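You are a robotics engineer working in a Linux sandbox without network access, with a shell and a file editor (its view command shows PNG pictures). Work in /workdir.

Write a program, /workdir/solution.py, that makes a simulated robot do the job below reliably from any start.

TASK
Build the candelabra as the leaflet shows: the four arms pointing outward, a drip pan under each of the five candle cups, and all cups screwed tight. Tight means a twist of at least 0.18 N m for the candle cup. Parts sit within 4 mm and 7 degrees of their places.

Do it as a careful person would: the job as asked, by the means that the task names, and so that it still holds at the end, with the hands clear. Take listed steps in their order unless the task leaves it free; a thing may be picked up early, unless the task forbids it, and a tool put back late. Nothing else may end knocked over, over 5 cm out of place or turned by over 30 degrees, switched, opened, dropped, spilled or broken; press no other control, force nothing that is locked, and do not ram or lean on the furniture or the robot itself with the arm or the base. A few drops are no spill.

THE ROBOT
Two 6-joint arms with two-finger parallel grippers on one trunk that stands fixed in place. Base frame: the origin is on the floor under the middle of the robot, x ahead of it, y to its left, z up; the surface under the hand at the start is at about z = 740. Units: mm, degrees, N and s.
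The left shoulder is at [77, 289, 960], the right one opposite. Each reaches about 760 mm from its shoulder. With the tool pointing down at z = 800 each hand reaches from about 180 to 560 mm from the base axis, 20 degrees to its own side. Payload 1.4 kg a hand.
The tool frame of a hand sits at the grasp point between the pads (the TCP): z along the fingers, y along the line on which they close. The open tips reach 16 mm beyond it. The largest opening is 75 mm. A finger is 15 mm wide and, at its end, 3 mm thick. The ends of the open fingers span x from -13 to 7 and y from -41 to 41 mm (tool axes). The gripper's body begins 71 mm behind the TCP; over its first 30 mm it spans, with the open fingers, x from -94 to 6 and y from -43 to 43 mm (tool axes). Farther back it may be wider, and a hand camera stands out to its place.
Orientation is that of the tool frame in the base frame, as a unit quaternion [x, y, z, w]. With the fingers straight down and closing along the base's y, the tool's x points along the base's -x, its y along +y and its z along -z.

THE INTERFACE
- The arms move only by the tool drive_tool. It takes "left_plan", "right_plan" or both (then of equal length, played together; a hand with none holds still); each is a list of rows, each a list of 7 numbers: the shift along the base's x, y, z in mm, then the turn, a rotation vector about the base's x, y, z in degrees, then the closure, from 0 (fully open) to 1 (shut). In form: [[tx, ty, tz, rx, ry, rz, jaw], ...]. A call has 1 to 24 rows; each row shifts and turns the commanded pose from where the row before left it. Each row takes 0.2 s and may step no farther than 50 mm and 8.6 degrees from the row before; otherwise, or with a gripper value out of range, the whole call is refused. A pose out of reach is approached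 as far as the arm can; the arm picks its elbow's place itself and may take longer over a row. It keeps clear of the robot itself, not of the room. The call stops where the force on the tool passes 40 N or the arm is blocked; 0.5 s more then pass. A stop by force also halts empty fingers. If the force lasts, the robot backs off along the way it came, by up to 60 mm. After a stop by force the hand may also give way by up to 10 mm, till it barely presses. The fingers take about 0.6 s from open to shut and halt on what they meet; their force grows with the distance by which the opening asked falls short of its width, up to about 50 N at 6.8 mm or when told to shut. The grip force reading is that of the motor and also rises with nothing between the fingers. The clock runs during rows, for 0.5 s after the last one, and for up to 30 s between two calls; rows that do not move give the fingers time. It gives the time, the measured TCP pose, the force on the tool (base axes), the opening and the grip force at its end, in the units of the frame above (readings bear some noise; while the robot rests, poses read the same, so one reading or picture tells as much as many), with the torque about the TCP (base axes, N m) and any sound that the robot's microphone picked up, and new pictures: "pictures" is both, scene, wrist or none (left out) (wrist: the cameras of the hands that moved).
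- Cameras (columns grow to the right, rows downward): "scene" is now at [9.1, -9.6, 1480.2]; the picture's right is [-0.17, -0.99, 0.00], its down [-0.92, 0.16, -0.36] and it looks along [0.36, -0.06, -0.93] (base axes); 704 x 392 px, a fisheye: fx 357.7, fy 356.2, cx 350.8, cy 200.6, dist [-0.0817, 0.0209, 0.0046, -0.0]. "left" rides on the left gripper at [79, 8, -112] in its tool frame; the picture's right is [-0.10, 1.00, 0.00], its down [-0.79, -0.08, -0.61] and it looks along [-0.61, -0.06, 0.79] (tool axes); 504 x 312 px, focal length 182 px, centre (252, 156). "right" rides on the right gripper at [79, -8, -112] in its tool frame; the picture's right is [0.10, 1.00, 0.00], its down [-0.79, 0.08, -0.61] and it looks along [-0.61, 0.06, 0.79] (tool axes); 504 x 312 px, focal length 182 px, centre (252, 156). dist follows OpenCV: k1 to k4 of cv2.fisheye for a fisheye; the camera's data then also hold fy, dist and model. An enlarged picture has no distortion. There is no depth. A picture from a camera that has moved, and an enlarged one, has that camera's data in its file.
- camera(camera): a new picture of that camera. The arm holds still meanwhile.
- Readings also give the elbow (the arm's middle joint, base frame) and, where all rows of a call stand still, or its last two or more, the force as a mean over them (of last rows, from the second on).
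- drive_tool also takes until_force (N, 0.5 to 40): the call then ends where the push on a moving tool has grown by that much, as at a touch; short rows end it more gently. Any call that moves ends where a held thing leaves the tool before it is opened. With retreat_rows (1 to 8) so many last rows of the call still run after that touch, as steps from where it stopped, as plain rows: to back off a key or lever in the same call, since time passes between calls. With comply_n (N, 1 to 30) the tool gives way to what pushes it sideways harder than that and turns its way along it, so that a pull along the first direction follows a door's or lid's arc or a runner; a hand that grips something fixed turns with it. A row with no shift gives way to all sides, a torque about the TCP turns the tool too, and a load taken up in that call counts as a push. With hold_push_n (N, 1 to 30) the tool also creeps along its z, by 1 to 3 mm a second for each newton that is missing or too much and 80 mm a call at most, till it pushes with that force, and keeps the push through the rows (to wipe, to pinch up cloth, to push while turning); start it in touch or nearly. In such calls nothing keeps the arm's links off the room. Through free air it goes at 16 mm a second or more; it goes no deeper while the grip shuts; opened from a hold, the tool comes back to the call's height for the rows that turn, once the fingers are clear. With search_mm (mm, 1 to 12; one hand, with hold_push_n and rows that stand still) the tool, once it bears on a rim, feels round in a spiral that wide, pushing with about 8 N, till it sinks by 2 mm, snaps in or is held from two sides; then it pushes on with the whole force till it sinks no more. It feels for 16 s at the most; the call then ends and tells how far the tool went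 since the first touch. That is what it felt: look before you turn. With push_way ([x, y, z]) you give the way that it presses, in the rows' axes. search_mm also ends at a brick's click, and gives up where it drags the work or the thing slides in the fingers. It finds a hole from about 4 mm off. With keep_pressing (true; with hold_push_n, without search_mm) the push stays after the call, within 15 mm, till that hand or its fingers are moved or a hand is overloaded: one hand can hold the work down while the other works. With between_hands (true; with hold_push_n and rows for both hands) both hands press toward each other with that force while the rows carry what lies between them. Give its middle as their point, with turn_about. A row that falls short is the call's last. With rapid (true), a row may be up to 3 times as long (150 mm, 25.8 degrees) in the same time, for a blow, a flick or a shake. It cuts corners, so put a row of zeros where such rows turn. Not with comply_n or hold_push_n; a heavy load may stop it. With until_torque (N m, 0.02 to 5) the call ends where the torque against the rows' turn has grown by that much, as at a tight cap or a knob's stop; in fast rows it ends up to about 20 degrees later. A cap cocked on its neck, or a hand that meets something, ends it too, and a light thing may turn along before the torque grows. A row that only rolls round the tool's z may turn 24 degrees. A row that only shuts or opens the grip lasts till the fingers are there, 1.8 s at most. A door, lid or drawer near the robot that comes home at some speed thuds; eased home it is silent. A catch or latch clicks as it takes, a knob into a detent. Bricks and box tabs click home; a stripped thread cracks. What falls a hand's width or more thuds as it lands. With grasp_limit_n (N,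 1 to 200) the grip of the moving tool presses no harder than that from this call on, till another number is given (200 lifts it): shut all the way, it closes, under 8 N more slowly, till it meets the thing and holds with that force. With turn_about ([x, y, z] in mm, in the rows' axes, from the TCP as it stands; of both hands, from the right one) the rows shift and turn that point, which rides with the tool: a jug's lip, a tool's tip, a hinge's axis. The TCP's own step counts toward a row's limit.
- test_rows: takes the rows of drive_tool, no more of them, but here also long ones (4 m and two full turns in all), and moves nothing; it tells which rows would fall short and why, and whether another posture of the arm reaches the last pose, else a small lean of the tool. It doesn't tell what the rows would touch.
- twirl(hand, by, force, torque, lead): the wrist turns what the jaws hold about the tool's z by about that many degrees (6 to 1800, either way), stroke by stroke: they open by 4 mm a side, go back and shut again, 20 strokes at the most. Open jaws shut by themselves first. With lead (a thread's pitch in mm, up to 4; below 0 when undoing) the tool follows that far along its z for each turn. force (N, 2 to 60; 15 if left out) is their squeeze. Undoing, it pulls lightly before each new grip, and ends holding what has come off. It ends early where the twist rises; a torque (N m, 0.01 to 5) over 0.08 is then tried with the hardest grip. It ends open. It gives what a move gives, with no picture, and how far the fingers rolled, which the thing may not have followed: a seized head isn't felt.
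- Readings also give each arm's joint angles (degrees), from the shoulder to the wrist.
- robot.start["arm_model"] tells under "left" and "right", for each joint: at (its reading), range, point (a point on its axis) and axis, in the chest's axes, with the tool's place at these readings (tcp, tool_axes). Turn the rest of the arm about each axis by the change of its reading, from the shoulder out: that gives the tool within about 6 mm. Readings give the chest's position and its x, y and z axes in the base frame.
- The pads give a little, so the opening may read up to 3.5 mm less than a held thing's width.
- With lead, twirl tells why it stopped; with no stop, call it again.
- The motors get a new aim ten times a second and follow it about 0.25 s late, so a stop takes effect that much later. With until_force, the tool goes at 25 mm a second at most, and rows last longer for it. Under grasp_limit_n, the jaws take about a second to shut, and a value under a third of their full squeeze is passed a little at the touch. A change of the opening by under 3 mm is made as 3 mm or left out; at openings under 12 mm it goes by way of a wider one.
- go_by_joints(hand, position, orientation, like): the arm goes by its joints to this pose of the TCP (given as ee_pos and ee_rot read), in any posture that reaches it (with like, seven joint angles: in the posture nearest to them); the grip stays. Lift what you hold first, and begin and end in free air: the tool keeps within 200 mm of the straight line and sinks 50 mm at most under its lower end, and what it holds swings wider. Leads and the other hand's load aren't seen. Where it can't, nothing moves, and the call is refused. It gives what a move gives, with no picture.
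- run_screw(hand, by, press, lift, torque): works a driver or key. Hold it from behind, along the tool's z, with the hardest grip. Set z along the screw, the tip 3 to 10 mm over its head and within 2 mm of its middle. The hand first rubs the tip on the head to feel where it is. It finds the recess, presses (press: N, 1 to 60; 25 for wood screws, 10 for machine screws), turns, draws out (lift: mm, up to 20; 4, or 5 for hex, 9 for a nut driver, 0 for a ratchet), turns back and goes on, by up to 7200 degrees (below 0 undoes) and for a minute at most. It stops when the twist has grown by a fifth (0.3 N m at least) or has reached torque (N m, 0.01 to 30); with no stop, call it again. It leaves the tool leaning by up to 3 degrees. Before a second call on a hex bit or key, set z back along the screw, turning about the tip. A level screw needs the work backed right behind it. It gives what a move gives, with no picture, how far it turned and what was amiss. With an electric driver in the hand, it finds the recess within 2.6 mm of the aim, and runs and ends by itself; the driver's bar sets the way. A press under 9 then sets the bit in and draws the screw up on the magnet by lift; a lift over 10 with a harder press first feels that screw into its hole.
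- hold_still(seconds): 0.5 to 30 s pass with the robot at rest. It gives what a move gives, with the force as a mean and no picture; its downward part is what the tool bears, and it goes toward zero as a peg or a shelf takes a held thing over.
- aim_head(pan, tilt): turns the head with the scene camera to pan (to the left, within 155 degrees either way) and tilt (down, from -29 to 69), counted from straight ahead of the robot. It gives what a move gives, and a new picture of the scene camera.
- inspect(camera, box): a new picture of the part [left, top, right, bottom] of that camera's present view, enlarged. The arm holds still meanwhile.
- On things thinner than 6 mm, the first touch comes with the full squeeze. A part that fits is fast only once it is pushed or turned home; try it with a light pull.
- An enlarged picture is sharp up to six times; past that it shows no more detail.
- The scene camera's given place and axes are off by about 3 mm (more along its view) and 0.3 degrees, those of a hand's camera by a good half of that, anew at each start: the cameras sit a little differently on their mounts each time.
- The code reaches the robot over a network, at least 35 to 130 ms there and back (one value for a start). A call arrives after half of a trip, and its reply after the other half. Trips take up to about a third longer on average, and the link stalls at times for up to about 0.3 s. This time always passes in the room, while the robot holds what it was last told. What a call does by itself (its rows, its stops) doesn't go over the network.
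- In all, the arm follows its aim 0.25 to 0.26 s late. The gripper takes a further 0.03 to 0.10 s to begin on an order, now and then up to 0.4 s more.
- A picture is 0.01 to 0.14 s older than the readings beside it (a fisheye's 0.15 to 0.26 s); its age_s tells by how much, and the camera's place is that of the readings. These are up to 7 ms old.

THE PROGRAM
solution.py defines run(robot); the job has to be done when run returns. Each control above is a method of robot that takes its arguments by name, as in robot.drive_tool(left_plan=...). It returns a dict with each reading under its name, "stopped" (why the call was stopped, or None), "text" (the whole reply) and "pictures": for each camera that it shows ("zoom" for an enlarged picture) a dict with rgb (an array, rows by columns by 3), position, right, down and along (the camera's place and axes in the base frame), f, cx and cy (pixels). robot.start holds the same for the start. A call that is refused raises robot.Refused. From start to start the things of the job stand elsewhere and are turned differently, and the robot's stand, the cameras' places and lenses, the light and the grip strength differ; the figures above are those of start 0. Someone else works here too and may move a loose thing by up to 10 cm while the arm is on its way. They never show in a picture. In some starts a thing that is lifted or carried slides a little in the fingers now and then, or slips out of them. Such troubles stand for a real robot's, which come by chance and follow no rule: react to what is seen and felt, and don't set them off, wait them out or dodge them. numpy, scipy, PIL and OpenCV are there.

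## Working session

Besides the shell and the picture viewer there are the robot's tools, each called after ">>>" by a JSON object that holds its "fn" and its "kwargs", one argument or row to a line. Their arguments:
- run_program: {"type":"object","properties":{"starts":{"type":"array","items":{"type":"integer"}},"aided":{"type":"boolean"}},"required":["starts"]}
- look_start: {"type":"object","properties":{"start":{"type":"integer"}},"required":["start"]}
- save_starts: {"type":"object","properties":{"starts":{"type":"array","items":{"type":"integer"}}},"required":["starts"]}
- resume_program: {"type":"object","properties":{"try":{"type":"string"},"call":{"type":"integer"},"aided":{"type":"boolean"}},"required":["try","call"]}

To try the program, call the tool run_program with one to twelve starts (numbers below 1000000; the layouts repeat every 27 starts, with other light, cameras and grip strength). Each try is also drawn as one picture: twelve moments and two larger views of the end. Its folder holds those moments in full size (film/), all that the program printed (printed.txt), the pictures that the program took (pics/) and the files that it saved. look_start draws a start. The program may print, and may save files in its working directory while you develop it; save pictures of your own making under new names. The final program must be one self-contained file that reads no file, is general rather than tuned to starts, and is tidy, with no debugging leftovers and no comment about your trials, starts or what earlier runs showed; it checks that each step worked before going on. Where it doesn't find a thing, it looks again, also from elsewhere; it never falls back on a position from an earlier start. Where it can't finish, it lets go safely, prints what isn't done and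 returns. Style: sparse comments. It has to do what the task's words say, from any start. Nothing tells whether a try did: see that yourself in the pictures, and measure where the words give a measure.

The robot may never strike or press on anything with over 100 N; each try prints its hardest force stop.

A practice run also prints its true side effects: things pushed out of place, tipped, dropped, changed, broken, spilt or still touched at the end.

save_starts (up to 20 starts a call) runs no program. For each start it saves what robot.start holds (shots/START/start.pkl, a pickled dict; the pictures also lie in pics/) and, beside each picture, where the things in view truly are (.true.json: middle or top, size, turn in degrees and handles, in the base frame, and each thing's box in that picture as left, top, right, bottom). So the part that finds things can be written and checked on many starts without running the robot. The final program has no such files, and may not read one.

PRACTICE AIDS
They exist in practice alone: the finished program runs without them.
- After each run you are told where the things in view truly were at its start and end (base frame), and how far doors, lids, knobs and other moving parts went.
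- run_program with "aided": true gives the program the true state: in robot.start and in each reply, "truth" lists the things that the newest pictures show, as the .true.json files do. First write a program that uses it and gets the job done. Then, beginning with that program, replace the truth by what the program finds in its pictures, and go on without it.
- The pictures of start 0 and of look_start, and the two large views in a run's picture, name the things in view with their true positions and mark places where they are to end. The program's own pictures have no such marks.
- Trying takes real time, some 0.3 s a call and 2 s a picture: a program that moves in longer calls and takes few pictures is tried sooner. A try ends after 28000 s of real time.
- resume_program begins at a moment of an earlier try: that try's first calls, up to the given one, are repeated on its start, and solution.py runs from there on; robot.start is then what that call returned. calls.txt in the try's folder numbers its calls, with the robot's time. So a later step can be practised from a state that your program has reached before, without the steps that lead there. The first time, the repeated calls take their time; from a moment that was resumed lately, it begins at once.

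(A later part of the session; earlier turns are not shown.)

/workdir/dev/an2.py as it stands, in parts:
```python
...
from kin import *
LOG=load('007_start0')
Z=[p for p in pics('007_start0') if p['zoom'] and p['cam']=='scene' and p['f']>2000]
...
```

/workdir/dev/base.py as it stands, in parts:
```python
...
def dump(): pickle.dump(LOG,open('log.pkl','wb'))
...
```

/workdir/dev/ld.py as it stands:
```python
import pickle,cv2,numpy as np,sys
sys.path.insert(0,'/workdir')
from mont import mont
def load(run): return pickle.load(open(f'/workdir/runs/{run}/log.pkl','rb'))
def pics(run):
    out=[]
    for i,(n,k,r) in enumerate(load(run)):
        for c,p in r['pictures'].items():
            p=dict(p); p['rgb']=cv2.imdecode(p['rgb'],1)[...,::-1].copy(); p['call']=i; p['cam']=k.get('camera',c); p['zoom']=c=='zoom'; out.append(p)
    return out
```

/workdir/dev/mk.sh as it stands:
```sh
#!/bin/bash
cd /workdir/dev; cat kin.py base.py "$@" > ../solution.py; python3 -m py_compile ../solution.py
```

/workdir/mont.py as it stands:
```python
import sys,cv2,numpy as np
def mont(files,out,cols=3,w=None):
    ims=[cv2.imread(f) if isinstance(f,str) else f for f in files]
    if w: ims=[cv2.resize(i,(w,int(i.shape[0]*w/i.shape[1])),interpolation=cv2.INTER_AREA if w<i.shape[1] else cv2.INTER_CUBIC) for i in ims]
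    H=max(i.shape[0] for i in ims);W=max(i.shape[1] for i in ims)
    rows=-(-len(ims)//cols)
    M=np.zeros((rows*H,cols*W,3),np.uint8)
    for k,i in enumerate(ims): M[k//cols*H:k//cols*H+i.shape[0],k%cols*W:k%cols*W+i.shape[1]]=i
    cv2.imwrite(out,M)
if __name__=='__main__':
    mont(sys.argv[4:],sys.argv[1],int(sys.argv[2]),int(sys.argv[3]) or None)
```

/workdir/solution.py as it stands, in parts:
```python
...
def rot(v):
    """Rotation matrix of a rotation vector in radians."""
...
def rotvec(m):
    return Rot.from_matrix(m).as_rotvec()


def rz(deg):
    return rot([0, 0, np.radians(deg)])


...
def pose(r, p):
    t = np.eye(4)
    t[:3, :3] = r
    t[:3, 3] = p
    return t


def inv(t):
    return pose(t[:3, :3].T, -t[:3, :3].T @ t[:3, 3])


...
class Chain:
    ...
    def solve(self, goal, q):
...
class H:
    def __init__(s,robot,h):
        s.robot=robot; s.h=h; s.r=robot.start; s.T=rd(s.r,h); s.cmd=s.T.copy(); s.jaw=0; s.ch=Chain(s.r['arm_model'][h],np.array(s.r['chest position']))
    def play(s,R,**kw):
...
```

View /tmp/a.png

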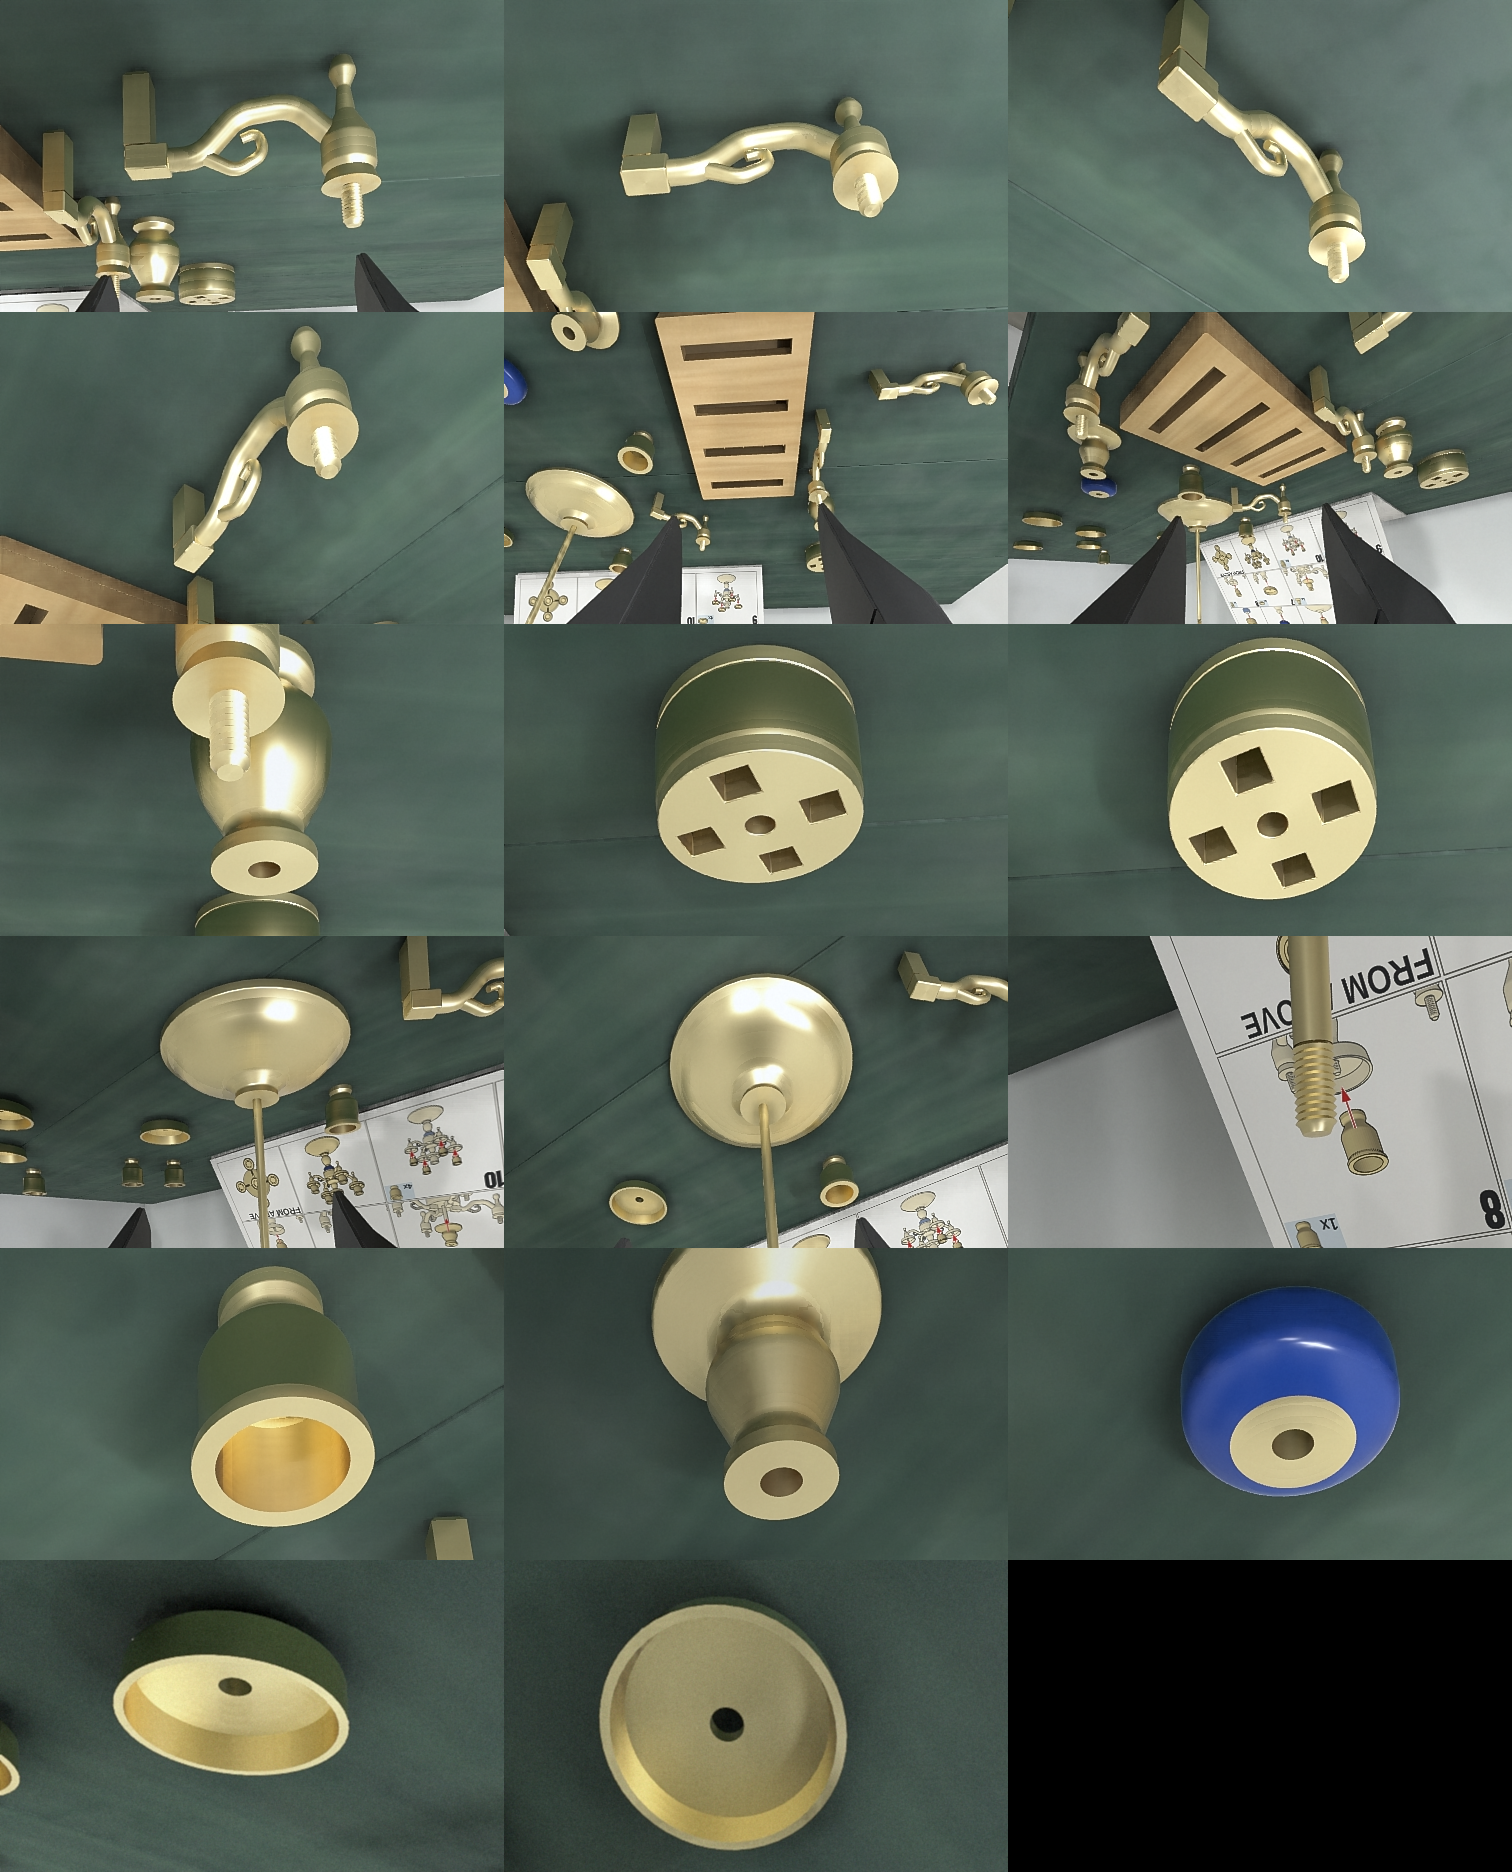

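View /tmp/b.png

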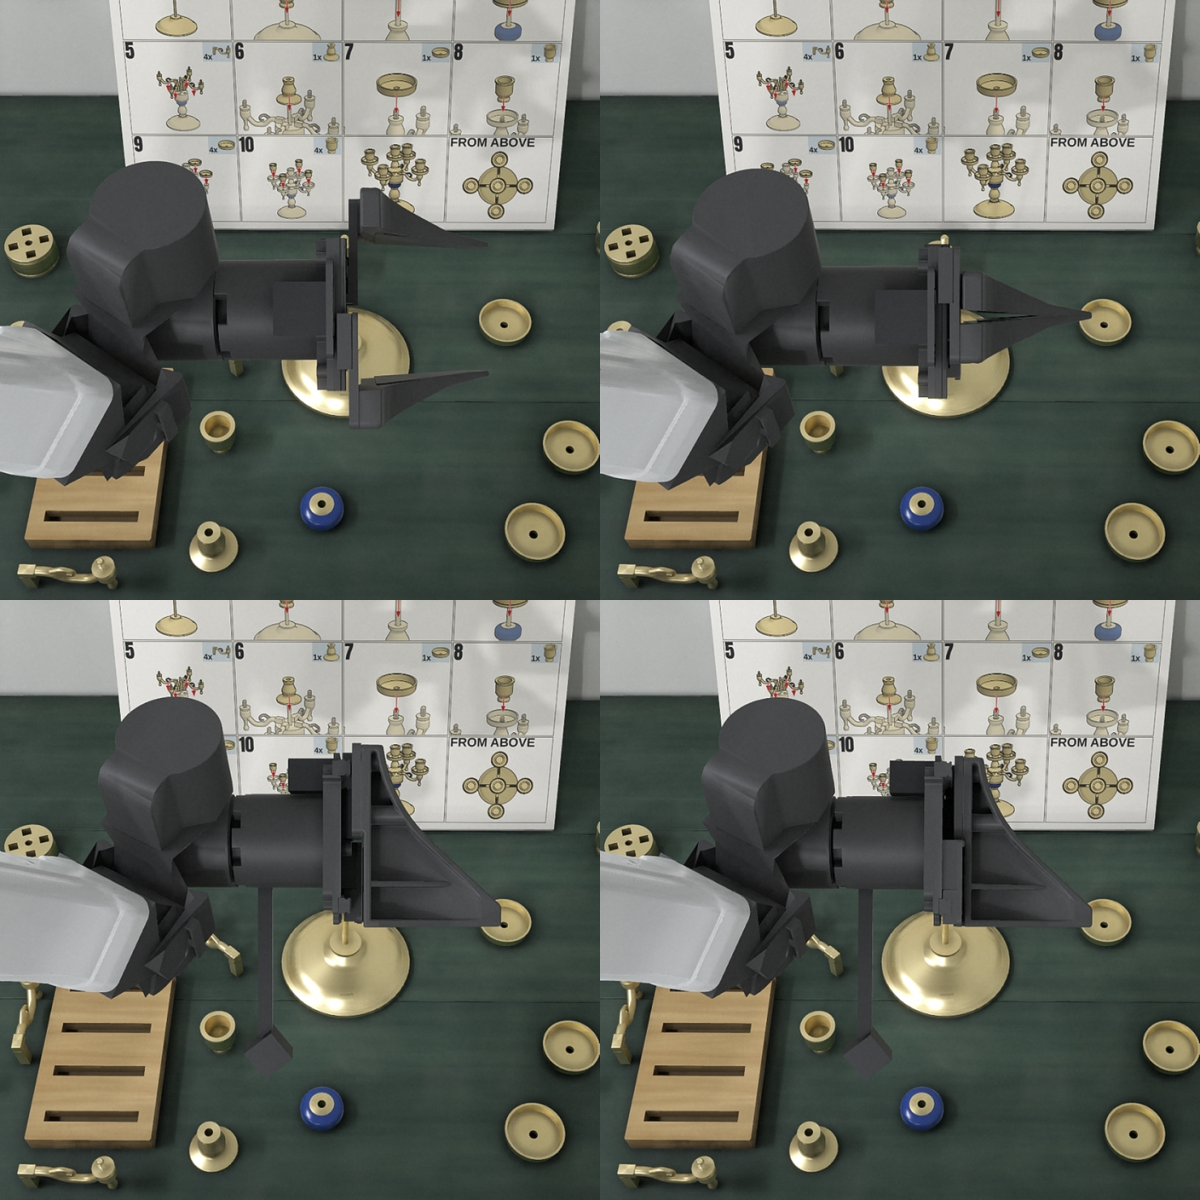

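```bash
cd /workdir/dev
cat > shapes.py <<'E'
import cv2
from scipy import ndimage


def lathe(profile, x=0.0, sides=48):
    a = np.arange(sides) * 2 * np.pi / sides
    r, z = np.array(profile, float).T[:, :, None]
    return np.stack([x + r * np.cos(a), r * np.sin(a), z + 0 * a], -1)


def prism(levels, x=0.0, y=0.0):
    """Rectangular rings, each given as (half length, half width, z)."""
    corners = [(1, 1), (-1, 1), (-1, -1), (1, -1)]
    return np.array([[(x + i * a, y + j * b, z) for i, j in corners] for a, b, z in levels], float)


def block(a, b, z0, z1, x=0.0):
    return prism([(0, 0, z0), (a, b, z0), (a, b, z1), (0, 0, z1)], x)


def pocket(a, b, z, depth, x, y):
    return prism([(a + 0.2, b + 0.2, z), (a, b, z), (a, b, z - depth)], x, y)


def tube(path, radius, sides=16):
    p = np.array([(x, 0, z) for x, z in path], float)
    t = np.gradient(p, axis=0)
    side = np.cross([0, 1, 0], t / np.linalg.norm(t, axis=1, keepdims=True))
    a = (np.arange(sides) * 2 * np.pi / sides)[None, :, None]
    return p[:, None] + radius * (np.cos(a) * side[:, None] + np.sin(a) * np.array([0, 1, 0]))


def mesh_edges(rings, crease):
    """Samples along a swept mesh's edges: place, direction, both face normals, sharpness, length."""
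    after = np.roll(rings, -1, 1)
    normal = np.cross(after[1:] - rings[:-1], rings[1:] - after[:-1])
    normal /= np.linalg.norm(normal, axis=2, keepdims=True) + 1e-12
    a = np.vstack([rings[1:-1].reshape(-1, 3), rings[:-1].reshape(-1, 3)])
    b = np.vstack([after[1:-1].reshape(-1, 3), rings[1:].reshape(-1, 3)])
    n0 = np.vstack([normal[:-1].reshape(-1, 3), np.roll(normal, 1, 1).reshape(-1, 3)])
    n1 = np.vstack([normal[1:].reshape(-1, 3), normal.reshape(-1, 3)])
    length = np.linalg.norm(b - a, axis=1)
    count = np.where(length > 0.3, np.maximum(1, np.round(length / 2)), 0).astype(int)
    i = np.repeat(np.arange(len(a)), count)
    t = (np.arange(len(i)) - np.repeat(np.cumsum(count) - count, count) + 0.5) / count[i]
    sharp = (n0 * n1).sum(1) < np.cos(np.radians(crease))
    return a[i] + t[:, None] * (b - a)[i], (b - a)[i] / length[i, None], n0[i], n1[i], sharp[i], length[i] / count[i]


class Shape:
    """A part's surface, with a map of its inside: by radius and height, or as half its thickness."""

    CELL = 0.25

    def __init__(self, meshes, profile=None, crease=48):
        self.meshes, self.round = meshes, profile is not None
        parts = [mesh_edges(m, crease) for m in meshes]
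        self.p, self.d, self.n0, self.n1, self.sharp, self.length = map(np.concatenate, zip(*parts))
        corners = np.vstack([m.reshape(-1, 3) for m in meshes])
        self.low, self.high = corners.min(0), corners.max(0)
        self.middle = (self.low + self.high) / 2
        self.radius = np.linalg.norm(corners - self.middle, axis=1).max()
        self.cloud = self.p[np.unique(np.round(self.p / 4), axis=0, return_index=True)[1]]
        self.origin = self.low[[0, 2]] - 1
        self.half = np.zeros(((self.high - self.low)[[0, 2]] / self.CELL + 9).astype(int), np.float32)
        if self.round:
            self.paint(np.array(profile), np.inf)
        else:
            for m in meshes:
                quads = np.stack([m[:-1], m[1:], np.roll(m[1:], 1, 1), np.roll(m[:-1], 1, 1)], 2)
                for q in quads.reshape(-1, 4, 3):
                    self.paint(q[:, [0, 2]], np.abs(q[:, 1]).mean() - 0.6)
        self.half = ndimage.minimum_filter(self.half, 5)

    def paint(self, outline, value):
        mask = np.zeros(self.half.shape, np.uint8)
        cv2.fillPoly(mask, [np.round((outline - self.origin) / self.CELL).astype(np.int32)[:, ::-1]], 1)
        self.half[(mask > 0) & (self.half < value)] = value

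    def contains(self, p):
        across = np.hypot(p[..., 0], p[..., 1]) if self.round else p[..., 0]
        i = np.clip(((across - self.origin[0]) / self.CELL + 0.5).astype(int), 0, self.half.shape[0] - 1)
        k = np.clip(((p[..., 2] - self.origin[1]) / self.CELL + 0.5).astype(int), 0, self.half.shape[1] - 1)
        return np.abs(p[..., 1]) < self.half[i, k]

    def hides(self, p, eye):
        """Which of the points cannot be seen from the eye, all in the part's own axes."""
        ray = eye - p
        ray /= np.linalg.norm(ray, axis=1, keepdims=True)
        with np.errstate(divide="ignore", invalid="ignore"):
            a, b = (self.low - p) / ray, (self.high - p) / ray
        near, far = np.maximum(np.fmin(a, b).max(1), 0), np.fmax(a, b).min(1)
        hidden = far > near
        if hidden.any():
            steps = np.linspace(0, 1, int(np.clip((far - near)[hidden].max() / 1.2, 4, 70)))
            t = near[hidden, None] + (far - near)[hidden, None] * steps
            hidden[hidden] = self.contains(p[hidden, None] + t[..., None] * ray[hidden, None]).any(1)
        return hidden


def turned(profile, extra=(), crease=48):
    inside = profile if profile[0][0] else [(-2, profile[0][1]), *profile, (-2, profile[-1][1])]
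    return Shape([lathe(profile), *extra], inside, crease)
E
cat > dims0.py <<'E'
DIMS = {
 'foot': [(0,0),(57.5,0),(57.5,4),(54,7),(45,12),(30,19),(16,25),(11,31),(13,33),(13,37),(3,37),(3,178.8),(2,180),(0,180)],
 'stem': [(4.5,0),(11.8,0),(11.8,3),(8.8,6.5),(13,12),(15,17.5),(14.6,21),(13.3,25.5),(8.2,36),(7.8,38),(10,41.5),(10,45),(3.5,45),(3.5,1),(4.5,0)],
 'bead': [(4.5,0),(9.5,0),(15.5,3),(17.4,5.5),(17.4,12.5),(15.5,15),(9.5,18),(3.5,18),(3.5,1),(4.5,0)],
 'hub': [(3.5,0),(22.5,0),(22.5,3),(23,4),(23,22),(22.5,23),(22.5,26),(3.5,26),(3.5,0)],
 'neck': [(4.5,0),(19.3,0),(19.3,3),(10,7.5),(9,11),(10.8,17),(10.3,19.5),(6.8,29),(8.6,33),(8.6,36),(3.5,36),(3.5,1),(4.5,0)],
 'pan': [(4.5,0),(13,0),(23.5,4),(24,13),(22.3,13),(21.5,5),(12,4),(3.5,4),(3.5,1),(4.5,0)],
 'cup': [(0,10),(3,10),(3,1),(4,0),(9,0),(9,3),(8,5.5),(12.8,13.5),(12.8,29),(14,30.5),(14,33),(10.5,33),(10,16),(0,16)],
 'socket': [(4.5,15)],
 'finial': [(0,0),(2.6,0),(4,3.5),(2.2,9),(2.8,16.5),(8,24.5),(8,33.5),(7.2,36),(8.5,40),(3,40),(3,51),(2,52),(0,52)],
 'reach': [(62,0)],
 'peg': [(3,0),(4,1.5),(4,21),(4,28)],
 'head': [(-3.5,9)],
 'tube': [(9,24.5),(16,24.5),(22,20),(30,14),(38,11.5),(47,14),(56,23)],
 'curl': [(19,24.5),(26,29),(33,29.5),(38,25),(37,20),(33,19)],
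 'radii': [(3.5,1.8)],
 'rack': [(45,80),(18,0),(32,5),(40,0)],
}
def build(name,D):
    if name=='hub':
        a,c=D['socket'][0]
        return turned(D['hub'],[pocket(a,a,D['hub'][-2][1],3,c*i,c*j) for i,j in ((1,0),(0,1),(-1,0),(0,-1))])
    if name=='arm':
        pg=D['peg']; h0,h1=D['head'][0]
        return Shape([lathe(D['finial'],D['reach'][0][0],32),prism([(0,0,0)]+[(a,a,z) for a,z in pg[:3]]+[(0,0,pg[2][1])]),block((h1-h0)/2,pg[3][0],pg[2][1],pg[3][1],(h0+h1)/2),tube(D['tube'],D['radii'][0][0]),tube(D['curl'],D['radii'][0][1],12)])
    if name=='rack':
        (a,b),(h,_),(c,d),(s,_)=D['rack']
        return Shape([block(a,b,0,h)]+[pocket(c,d,h,3,0,s*(k-1.5)) for k in range(4)])
    return turned(D[name],crease=24 if name=='bead' and 0 else 48)
E
cat > vision.py <<'E'
BINS = 8


def apply(t, p):
    return p @ t[:3, :3].T + t[:3, 3]


def shifted(x, pivot):
    """The motion of a shift x[:3] and a turn x[3:] about the pivot."""
    r = rot(x[3:])
    return pose(r, pivot + x[:3] - r @ pivot)


def spread(mm, deg):
    return np.diag(np.r_[np.broadcast_to(mm, 3), np.radians(np.broadcast_to(deg, 3))] ** 2)


def camera_pose(picture):
    u, _, vt = np.linalg.svd(np.array([picture["right"], picture["down"], picture["along"]]).T)
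    return pose(u @ vt, picture["position"])


class View:
    """A pinhole picture with its camera's pose; blind tells which points are out of sight."""

    def __init__(self, rgb, at, f, cx, cy, blind=None):
        self.rgb, self.at, self.f, self.blind = rgb, at, f, blind
        self.centre = np.array([cx - 0.5, cy - 0.5])
        self.size = np.array(rgb.shape[1::-1])
        r, g, b = np.moveaxis(cv2.GaussianBlur(rgb.astype(np.float32), (0, 0), 0.7), 2, 0)
        self.tones = np.dstack([(r + g + b) / 3, 1.1 * (r - b), 0.8 * (r + b - 2 * g)])

    def project(self, p):
        x = (p - self.at[:3, 3]) @ self.at[:3, :3]
        return x[..., :2] / np.maximum(x[..., 2:], 1) * self.f + self.centre

    def scale(self, p):
        return self.f / max((p - self.at[:3, 3]) @ self.at[:3, 2], 1)

    def ground(self, u, z):
        ray = np.concatenate([(u - self.centre) / self.f, np.ones_like(u[..., :1])], -1) @ self.at[:3, :3].T
        return self.at[:3, 3] + ray * (z - self.at[2, 3]) / np.minimum(ray[..., 2:], -1e-3)

    def flow(self, p, pivot):
        """How the points move in the picture with a shift and a turn about the pivot."""
        r = self.at[:3, :3]
        x = (p - self.at[:3, 3]) @ r
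        rows = (r.T[None, :2] - (x[:, :2] / x[:, 2:])[..., None] * r[:, 2]) * (self.f / x[:, 2])[:, None, None]
        return np.concatenate([rows, np.cross((p - pivot)[:, None], rows)], 2)

    def edges(self, group, others=()):
        """The visible edges of the placed shapes: points, directions and lengths."""
        eye, found = self.at[:3, 3], []
        for shape, t in group:
            ray = apply(inv(t), eye) - shape.p
            a, b = (shape.n0 * ray).sum(1) > 0, (shape.n1 * ray).sum(1) > 0
            keep = (a != b) | (shape.sharp & a)
            found.append((apply(t, shape.p[keep]), shape.d[keep] @ t[:3, :3].T, shape.length[keep]))
        p, d, length = map(np.concatenate, zip(*found))
        u = self.project(p)
        keep = ((u > 3) & (u < self.size - 4)).all(1)
        if self.blind and keep.any():
            keep[keep] = ~self.blind(p[keep], self)
        for shape, t in [*group, *others]:
            if keep.any():
                back = inv(t)
                keep[keep] = ~shape.hides(apply(back, p[keep]), apply(back, eye))
        return p[keep], d[keep], length[keep]

    def normals(self, p, d, length):
        u = self.project(p)
        along = self.project(p + 0.1 * d) - u
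        size = np.linalg.norm(along, axis=1) + 1e-9
        return u, along[:, ::-1] * [1, -1] / size[:, None], np.minimum(size * length * 10, 10) / 10

    def steps(self, u, n, reach):
        """Colour steps along the normals: their offsets in pixels and how clear they are."""
        s = np.arange(-reach - 1, reach + 1.1, 0.5)
        line = u[:, None] + s[:, None] * n[:, None]
        side = (n[:, ::-1] * [1, -1])[:, None]
        tone = sum(cv2.remap(self.tones, (line + k * side).astype(np.float32), None, cv2.INTER_LINEAR,
                             borderMode=cv2.BORDER_REPLICATE) for k in (-1.2, 0, 1.2)) / 3
        g = np.linalg.norm(tone[:, 2:] - tone[:, :-2], axis=2)
        a, b, c = g[:, :-2], g[:, 1:-1], g[:, 2:]
        clear = b / (1.2 + 0.03 * tone[:, 2:-2, 0])
        clear = np.where((b > a) & (b >= c), clear ** 2 / (clear ** 2 + 1), 0)
        clear *= np.sqrt(b / (ndimage.maximum_filter1d(b, 13, axis=1) + 1e-6))
        return s[2:-2] + 0.25 * (a - c) / np.minimum(a - 2 * b + c, -1e-6) * (clear > 0), clear

    def edge_maps(self, low, high, shrink):
        """Blurred edge strength by direction in a window, at reduced size."""
        crop = cv2.getRectSubPix(self.rgb, tuple(int(v) for v in high - low), tuple(map(float, (low + high - 1) / 2)))
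        crop = cv2.resize(crop, tuple(int(v) for v in (high - low) // shrink), interpolation=cv2.INTER_AREA)
        tones = View(crop, self.at, 1, 0, 0).tones
        gx, gy = (cv2.Sobel(tones, cv2.CV_32F, *k, scale=1 / 8) for k in ((1, 0), (0, 1)))
        xx, yy, xy = (gx * gx).sum(2), (gy * gy).sum(2), (gx * gy).sum(2)
        power = (xx + yy) / (2 + 0.05 * tones[..., 0]) ** 2
        strength, angle = power / (power + 1), np.arctan2(2 * xy, xx - yy)
        maps = [strength * (np.maximum(np.cos(angle - 2 * np.pi * k / BINS), 0) ** 2 - 0.2) for k in range(BINS)]
        return np.array([cv2.GaussianBlur(m.astype(np.float32), (0, 0), 0.8) for m in maps])


def edge_score(maps, u, n, w, size):
    """The match of the edge samples at u for every shift of the window."""
    bins = np.round(np.arctan2(n[:, 1], n[:, 0]) * BINS / np.pi).astype(int) % BINS
    score = np.zeros(size[::-1], np.float32)
    for k, (i, j), weight in zip(bins, np.round(u).astype(int), w):
        score += np.float32(weight) * maps[k, j:j + size[1], i:i + size[0]]
    return score / (w.sum() + 1e-9)


class Fit:
    def __init__(self, x, pivot, quality, support, cov):
        self.x, self.quality, self.support, self.cov = x, quality, support, cov
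        self.move = shifted(x, pivot)


def polish(views, group, pivot, prior, others, x, widths=(3, 1.6, 0.9)):
    """Draws the shapes' edges onto the nearest colour steps, from the motion x on."""
    stiff = np.linalg.inv(prior)
    for width in widths:
        move = shifted(x, pivot)
        placed = [(shape, move @ t) for shape, t in group]
        data = []
        for view in views:
            p, d, length = view.edges(placed, others)
            if len(p):
                u, n, w = view.normals(p, d, length)
                data.append((np.einsum("ni,nij->nj", n, view.flow(p, pivot + x[:3])), w,
                             *view.steps(u, n, int(np.ceil(2.5 * max(width, 1.6))))))
        if not data:
            return Fit(x, pivot, 0.0, 0.0, prior)
        jac, w, offset, clear = map(np.concatenate, zip(*data))
        dx = np.zeros(6)
        for sigma in width * np.array([1, 0.9, 0.8, 0.7, 0.6, 0.6]):
            near = clear * np.exp(-0.5 * ((offset - (jac @ dx)[:, None]) / sigma) ** 2)
            total = near.sum(1)
            weight = w * total / (total + 0.25) / max(sigma, 0.7) ** 2
            info = jac.T @ (jac * weight[:, None]) + stiff
            dx = np.linalg.solve(info, jac.T @ (weight * (near * offset).sum(1) / (total + 1e-9)) - stiff @ x)
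        x = np.r_[x[:3] + dx[:3], rotvec(rot(dx[3:]) @ rot(x[3:]))]
    match = (clear * np.exp(-0.5 * ((offset - (jac @ dx)[:, None]) / 1.1) ** 2)).max(1)
    return Fit(x, pivot, w @ match / (w.sum() + 1e-9), w @ match, np.linalg.inv(info))


def locate(views, group, pivot, prior, others=(), tries=3):
    """The motion, likely under the prior, that best lays the placed shapes over the pictures."""
    view = views[-1]
    p, d, length = view.edges(group, others)
    if len(p) < 8:
        return Fit(np.zeros(6), pivot, 0.0, 0.0, prior)
    u, n, w = view.normals(p, d, length)
    flow = view.flow(p, pivot).mean(0)
    seen = flow @ prior @ flow.T + np.eye(2)
    reach = np.minimum(3 * np.sqrt(np.diag(seen)) + 2, 150)
    shrink = int(np.clip(np.ptp(u, axis=0).max() / 50, 1, 3))
    half = np.ceil(reach / shrink).astype(int)
    low = np.floor(u.min(0)).astype(int) - (half + 1) * shrink
    high = low + (np.ceil(np.ptp(u, axis=0) / shrink).astype(int) + 2 * half + 6) * shrink
    score = edge_score(view.edge_maps(low, high, shrink), (u - low + 0.5) / shrink - 0.5 - half, n, w, 2 * half + 1)
    shift = np.dstack(np.meshgrid(*(np.arange(-h, h + 1) * shrink for h in half)))
    score -= 0.004 * np.einsum("abi,ij,abj->ab", shift, np.linalg.inv(seen), shift)
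    peaks = np.argwhere(score == ndimage.maximum_filter(score, 5))
    peaks = sorted(map(tuple, peaks), key=lambda k: -score[k])[:tries]
    gain = prior @ flow.T @ np.linalg.inv(seen)
    widths = (2 * shrink + 1, 3, 1.6, 0.9)[shrink == 1:]
    fits = [polish(views, group, pivot, prior, others, gain @ shift[k], widths)
            for k in peaks if score[k] >= score[peaks[0]] - 0.4 * abs(score[peaks[0]])]
    return max(fits, key=lambda f: f.quality - 0.002 * f.x @ np.linalg.solve(prior, f.x))
E
cat > dbg.py <<'E'
import sys,os,json,time,pickle
from ld import *
def use(*mods):
    g=sys._getframe(1).f_globals
    for m in mods: exec(compile(open(f'/workdir/dev/{m}.py').read(),f'{m}.py','exec'),g)
def draw(view,group,others=(),im=None,k=1.0,col=(0,0,255)):
    if im is None: im=cv2.resize(view.rgb[...,::-1],None,fx=k,fy=k,interpolation=cv2.INTER_CUBIC)
    p,d,l=view.edges(group,others)
    for a,b in zip(view.project(p-d*l[:,None]*.25),view.project(p+d*l[:,None]*.25)):
        cv2.line(im,tuple(int(v) for v in ((a+.5)*k-.5)*16),tuple(int(v) for v in ((b+.5)*k-.5)*16),col,1,cv2.LINE_AA,4)
    return im
E
cat > an3.py <<'E'
from dbg import *
use('kin','shapes','dims0','vision')
t0=time.time(); S={n:build(n,DIMS) for n in 'foot stem bead hub neck pan cup arm rack'.split()}; print(time.time()-t0,{n:len(s.p) for n,s in S.items()})
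Z=[p for p in pics('008_start0') if p['zoom']]
def armpose(x,y,yaw): return pose(rz(yaw),[x,y,740])@pose(np.eye(3),[-33.3,0,0])
A=armpose(369,349,91); P=lambda x,y,a=0:pose(rz(a),[x,y,740])
items=[(0,'arm',A),(1,'arm',A),(2,'arm',A),(3,'arm',A),(4,'rack',P(400,215,90)),(7,'hub',P(615,312,19)),(8,'hub',P(615,312,19)),(9,'foot',P(499,8)),(10,'foot',P(499,8)),(12,'cup',P(415,114)),(13,'neck',P(321,112)),(14,'bead',P(353,26)),(15,'pan',P(333,-146)),(16,'pan',P(333,-146)),(11,'foot',P(499,8))]
out=[]
for i,n,T in items:
    z=Z[i]; v=View(z['rgb'],camera_pose(z),z['f'],z['cx'],z['cy']); t0=time.time()
    f=locate([v],[(S[n],T)],apply(T,S[n].middle) if i!=11 else np.array([499,8,910.]),spread(5 if n!='rack' else 10,3))
    print(i,n,np.round(f.x[:3],1),np.round(np.degrees(f.x[3:]),1),round(f.quality,2),round(time.time()-t0,2))
    out.append(draw(v,[(S[n],f.move@T)]))
mont(out,'/tmp/a.png',3)
E
python3 an3.py
```

```text
0.04807281494140625 {'foot': 7776, 'stem': 3264, 'bead': 1737, 'hub': 2824, 'neck': 2976, 'pan': 2016, 'cup': 2634, 'arm': 2365, 'rack': 1232}
0 arm [-4.2 -1.  -3.2] [ 1.8 -1.6  3.8] 0.57 0.01
1 arm [-4.6 -0.4  3. ] [0.8 2.3 0.3] 0.59 0.01
2 arm [-5.2  0.9 -2.2] [0.2 4.2 0.1] 0.63 0.01
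3 arm [-2.4 -0.3  1.1] [-2.1  0.  -1.5] 0.57 0.01
4 rack [-4.2 -8.  -6.6] [ 2.2  0.8 -2. ] 0.76 0.04
7 hub [-2.9  0.8 -4.6] [ 1.7  1.5 -0.4] 0.69 0.01
8 hub [-3.9  2.5 -2.7] [ 1.5  1.5 -0.4] 0.71 0.01
9 foot [-0.9  2.5 -7.6] [1.7 0.4 0.6] 0.74 0.02
10 foot [-3.   6.2 -0.5] [1.4 1.3 0.1] 0.75 0.02
12 cup [-0.4  5.7 -1.3] [1.  0.5 0. ] 0.69 0.01
13 neck [-0.6  5.7 -0.6] [ 0.3  0.1 -0.9] 0.54 0.01
14 bead [ 1.5  5.4 -1.7] [ 0.6 -0.2 -0.1] 0.8 0.01
15 pan [  1.9  -4.8 -11.1] [-0.8  3.7  1.6] 0.46 0.01
16 pan [ 2.3 -6.1 -1.2] [-1.4  4.4 -1.4] 0.58 0.01
11 foot [ 12.9  -0.3 -10.7] [ 1.3 -0.9  0.1] 0.76 0.02
```

View /tmp/a.png

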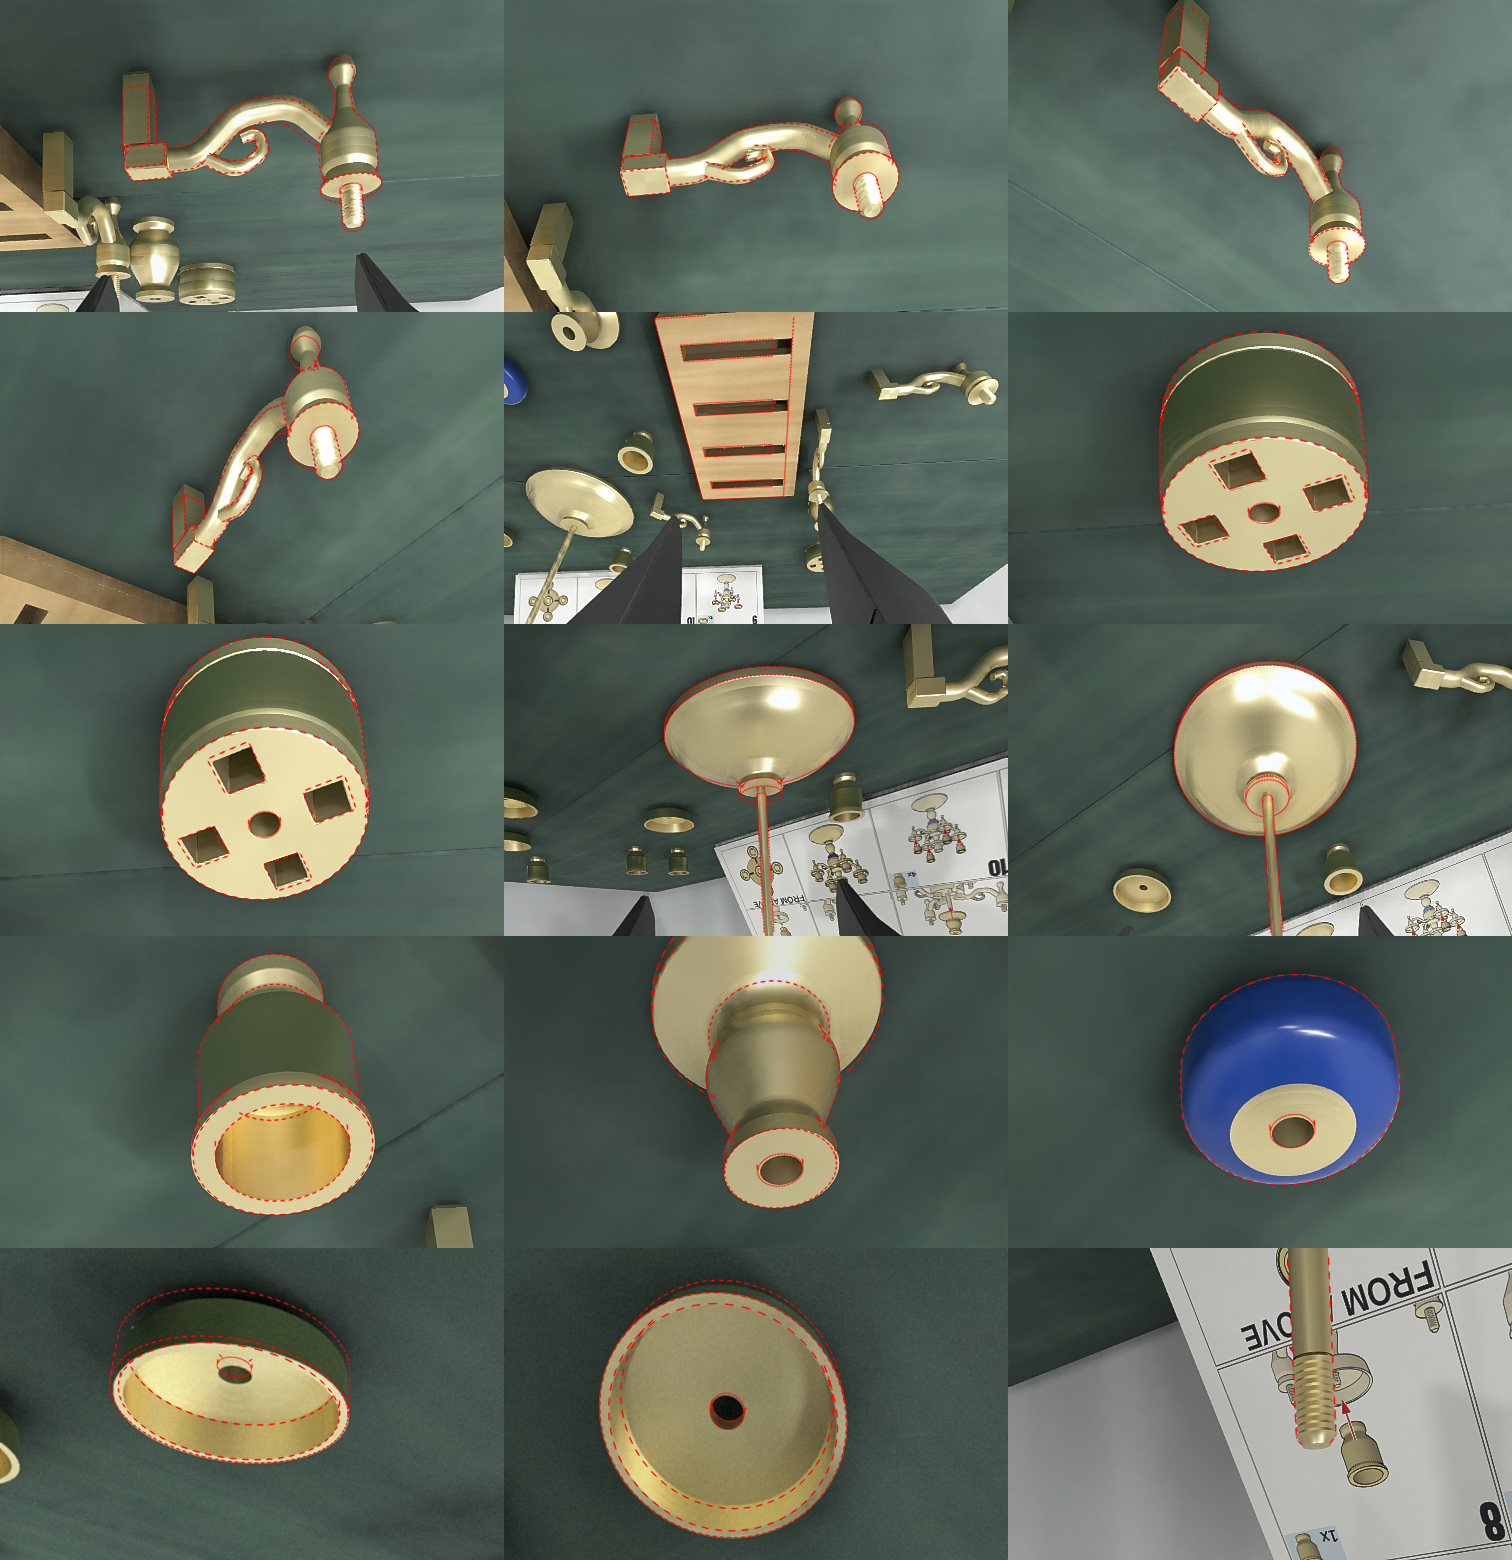

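```bash
cd /workdir/dev; cat > an4.py <<'E'
from dbg import *
import copy
from scipy.spatial import cKDTree
use('kin')
src=open('shapes.py').read().replace("    i = np.repeat(np.arange(len(a)), count)","    count=CNT.setdefault((rings.shape,len(ORD)),count) if FREEZE[0] else count; ORD.append(0)\n    i = np.repeat(np.arange(len(a)), count)")
CNT={};ORD=[];FREEZE=[1]; exec(src); use('dims0','vision')
if os.path.exists('dims.json'): DIMS.update(json.load(open('dims.json')))
def mk(n,D): ORD.clear(); return build(n,D)
def dark(p,view):
    if not hasattr(view,'m'):
        t=view.tones; view.m=cv2.erode(((t[...,0]<85)&(np.abs(t[...,1])<9)&(np.abs(t[...,2])<6)).astype(np.uint8),np.ones((7,7),np.uint8))
        view.m=cv2.dilate(cv2.morphologyEx(view.m,cv2.MORPH_OPEN,np.ones((9,9),np.uint8)),np.ones((5,5),np.uint8))
    u=view.project(p).round().astype(int); return view.m[u[:,1],u[:,0]]>0
V=lambda z,b=None:View(z['rgb'],camera_pose(z),z['f'],z['cx'],z['cy'],b)
def armpose(x,y,yaw): return pose(rz(yaw),[x,y,740])@pose(np.eye(3),[-33.3,0,0])
P=lambda x,y,a=0:pose(rz(a),[x,y,740]); A=armpose(369,349,91)
Z=[p for p in pics('008_start0') if p['zoom']]
items={}
for i,n,T in [(0,'arm',A),(1,'arm',A),(2,'arm',A),(3,'arm',A),(4,'rack',P(400,215,90)),(5,'rack',P(400,215,90)),(7,'hub',P(615,312,19)),(8,'hub',P(615,312,19)),(9,'foot',P(499,8)),(10,'foot',P(499,8)),(12,'cup',P(415,114)),(13,'neck',P(321,112)),(14,'bead',P(353,26)),(15,'pan',P(333,-146)),(16,'pan',P(333,-146))]:
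    items.setdefault(n,[]).append([V(Z[i]),T,spread(6,3)])
LOG=load('007_start0'); Z=[p for p in pics('007_start0') if p['zoom']]; Z.pop(3)
def tool(p,h):
    i=p['call']
    while h+'_ee_rot' not in LOG[i][2]: i-=1
    return pose(Rot.from_quat(LOG[i][2][h+'_ee_rot']).as_matrix(),LOG[i][2][h+'_ee_pos'])
for k,(n,T) in enumerate([('stem',P(501,292)),('bead',P(353,26)),('neck',P(321,112)),('hub',P(615,312,19)),('arm',armpose(292,217,-91)),('cup',P(415,114)),('pan',P(333,-146))]):
    h='right' if n=='pan' else 'left'; G=inv(tool(Z[4*k],h))@T
    for j in range(4):
        items.setdefault(n,[]).append([V(Z[4*k+j],dark if j else None),tool(Z[4*k+j],h)@G,spread(6,3)])
tr={'foot':[P(499,8)],'hub':[P(615,312,19)],'rack':[P(400,215,90)],'arm':[A],'stem':[P(501,292)],'pan':[P(538,-139)]}
Z=[p for p in pics('003_start0') if p['zoom']] if 0 else []
for f,ns in (('003',['foot','pan']),('006',['hub','stem','arm'])):
    z=json.load(open(f'../runs/003_start0/pics/{f}_zoom.json')); z['rgb']=cv2.imread(f'../runs/003_start0/pics/{f}_zoom.png')[...,::-1].copy()
    for n in ns: items[n].append([V(z),tr[n][0],spread([4,4,2],.5)])
z=json.load(open(f'../runs/004_start9/pics/004_zoom.json')); z['rgb']=cv2.imread(f'../runs/004_start9/pics/004_zoom.png')[...,::-1].copy()
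items['rack'].append([V(z),P(398,305,88),spread([10,10,2],[.5,.5,3])])
FIX={'foot':[('foot',1,0),('foot',-1,1),('foot',-2,1)],'stem':[('stem',-3,1),('stem',-4,1)],'bead':[('bead',3,0),('bead',4,0)],'hub':[('hub',3,0),('hub',4,0)],'neck':[('neck',-3,1),('neck',-4,1)],'pan':[('pan',3,0)],'cup':[('cup',-3,1),('cup',-4,1)],'arm':[('finial',-1,1),('finial',-2,1)],'rack':[]}
KEYS={'hub':['hub','socket'],'arm':['finial','reach','peg','head','tube','curl','radii']}
def bundle(n,iters=14):
    D={k:[list(map(float,v)) for v in DIMS[k]] for k in KEYS.get(n,[n])}
    idx=[]
    for k in D:
        m=len(D[k]); closed=D[k][0]==D[k][-1] and m>3
        for i in range(m-closed):
            for c in range(2):
                if D[k][i][c]==0 or (k,i,c) in FIX[n] or (k,i-m,c) in FIX[n]: continue
                tie=[(k,i,c)]+([(k,m-1,c)] if closed and i==0 else [])
                if idx and i and k not in('tube','curl','rack') and D[k][i][c]==D[k][i-1][c] and (c==1 or D[k][i][c]<4.1):
                    for t in idx:
                        if (k,i-1,c) in t: t+=tie
                    continue
                idx.append(tie)
    th=np.zeros(len(idx))
    def make(th):
        E=copy.deepcopy(D)
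        for t,v in zip(idx,th):
            for k,i,c in t: E[k][i][c]+=v
        return E
    CNT.clear(); S=mk(n,D); its=items[n]; rng=np.random.default_rng(0)
    for it in its:
        v,T,pr=it; c=apply(T,S.middle)
        fs=[]
        for k in range(12):
            T2=shifted(rng.multivariate_normal(np.zeros(6),pr)*(k>0),c)@T; f=locate([v],[(S,T2)],c,pr); fs.append((f.quality,k,f.move@T2))
        it[1]=max(fs)[2]
    for rep in range(iters):
        CNT.clear(); S=mk(n,make(th)); dP=np.stack([(mk(n,make(th+e*.01)).p-S.p)/.01 for e in np.eye(len(th))],2); tree=cKDTree(S.p)
        N=len(th)+6*len(its); Hs=np.zeros((N,N)); g=np.zeros(N); sig=max(.8,4*.8**rep); qs=[]
        for k,(v,T,pr) in enumerate(its):
            p,d,l=v.edges([(S,T)]); ii=tree.query(apply(inv(T),p))[1]; u,nn,w=v.normals(p,d,l); c=apply(T,S.middle)
            Jp=np.einsum('ni,nij->nj',nn,v.flow(p,c)); J=np.zeros((len(p),N)); J[:,len(th)+6*k:len(th)+6*k+6]=Jp
            J[:,:len(th)]=np.einsum('ni,nik->nk',Jp[:,:3]@T[:3,:3],dP[ii])
            off,cl=v.steps(u,nn,10); near=cl*np.exp(-.5*(off/sig)**2); tot=near.sum(1); W=w*tot/(tot+.25)/sig**2
            Hs+=J.T@(J*W[:,None]); g+=J.T@(W*(near*off).sum(1)/(tot+1e-9)); sl=slice(len(th)+6*k,len(th)+6*k+6); Hs[sl,sl]+=np.linalg.inv(pr)
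            qs.append(w@(cl*np.exp(-.5*(off/1.1)**2)).max(1)/w.sum())
        lam=.05 if n=='rack' else 1.5
        Hs[:len(th),:len(th)]+=np.eye(len(th))*lam; g[:len(th)]-=th*lam
        dx=np.linalg.solve(Hs,g)*1.3; th+=dx[:len(th)]
        for k,it in enumerate(its): it[1]=shifted(dx[len(th)+6*k:len(th)+6*k+6],apply(it[1],S.middle))@it[1]
    E=make(th); print(n,np.round(qs,2))
    for k in E: E[k]=np.round(E[k],2).tolist(); print('  ',k,E[k])
    DIMS.update(E); CNT.clear(); S=mk(n,E)
    out=[]
    for v,T,pr in its:
        u=v.project(apply(T,S.cloud)); u=np.clip(u,0,v.size); c=(u.min(0)+u.max(0))/2; k=300/np.ptp(u,axis=0).max()
        im=draw(v,[(S,T)],k=k); out.append(cv2.getRectSubPix(im,(320,320),tuple(map(float,c*k))))
    return out
if __name__=='__main__':
    out=[]
    for n in sys.argv[1:]: out+=bundle(n,25)
    json.dump(DIMS,open('dims_new.json','w')); mont(out,'/tmp/a.png',5)
E
sed -i "s/'peg': .*/'peg': [(3,0),(4,1.5),(4,24),(4,31)],/; s/'tube': .*/'tube': [(9,27.5),(16,27.5),(22,22),(30,16),(38,13.5),(47,16),(56,24)],/; s/'curl': .*/'curl': [(19,26.5),(26,31),(33,31.5),(38,27),(37,22),(33,21)],/; s/'rack': .*/'rack': [(45,80),(18,0),(35,5),(40,0)],/; s/(11,31),(13,33),(13,37),(3,37)/(11,27),(13,29),(13,32),(3,32)/; s/(30,19),(16,25)/(30,18),(16,23)/" dims0.py; python3 an4.py arm rack foot hub
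```

```text
arm [0.83 0.81 0.8  0.78 0.83 0.69 0.77 0.6  0.78]
   finial [[0.0, 0.0], [2.94, 0.0], [4.15, 4.05], [2.06, 9.12], [2.96, 16.81], [7.92, 25.9], [7.98, 33.75], [7.03, 36.37], [8.56, 40.0], [2.86, 40.0], [2.86, 50.51], [1.98, 52.0], [0.0, 52.0]]
   reach [[62.33, 0.0]]
   peg [[2.91, 0.0], [4.02, 1.67], [4.02, 23.97], [4.02, 31.37]]
   head [[-3.71, 8.82]]
   tube [[9.01, 27.98], [16.93, 27.42], [22.42, 23.19], [29.42, 15.68], [39.18, 13.66], [47.6, 14.36], [57.04, 22.84]]
   curl [[18.38, 27.8], [26.19, 32.16], [33.5, 30.69], [37.21, 26.98], [35.95, 22.48], [33.17, 21.54]]
   radii [[3.59, 1.8]]
rack [0.85 0.83 0.87]
   rack [[44.06, 80.23], [18.38, 0.0], [31.34, 4.54], [40.12, 0.0]]
foot [0.91 0.85 0.82]
   foot [[0.0, 0.0], [57.5, 0.0], [57.7, 3.88], [53.85, 6.86], [45.77, 13.59], [30.0, 18.0], [16.09, 23.11], [10.91, 27.61], [13.23, 28.96], [13.91, 32.81], [2.7, 32.81], [2.7, 178.7], [1.95, 180.0], [0.0, 180.0]]
hub [0.92 0.93 0.92 0.86 0.78 0.86 0.91]
   hub [[3.17, 0.0], [22.47, 0.0], [22.79, 3.01], [23.0, 4.13], [23.0, 21.5], [22.62, 23.9], [22.52, 25.47], [3.3, 25.47], [3.17, 0.0]]
   socket [[4.18, 14.33]]
```

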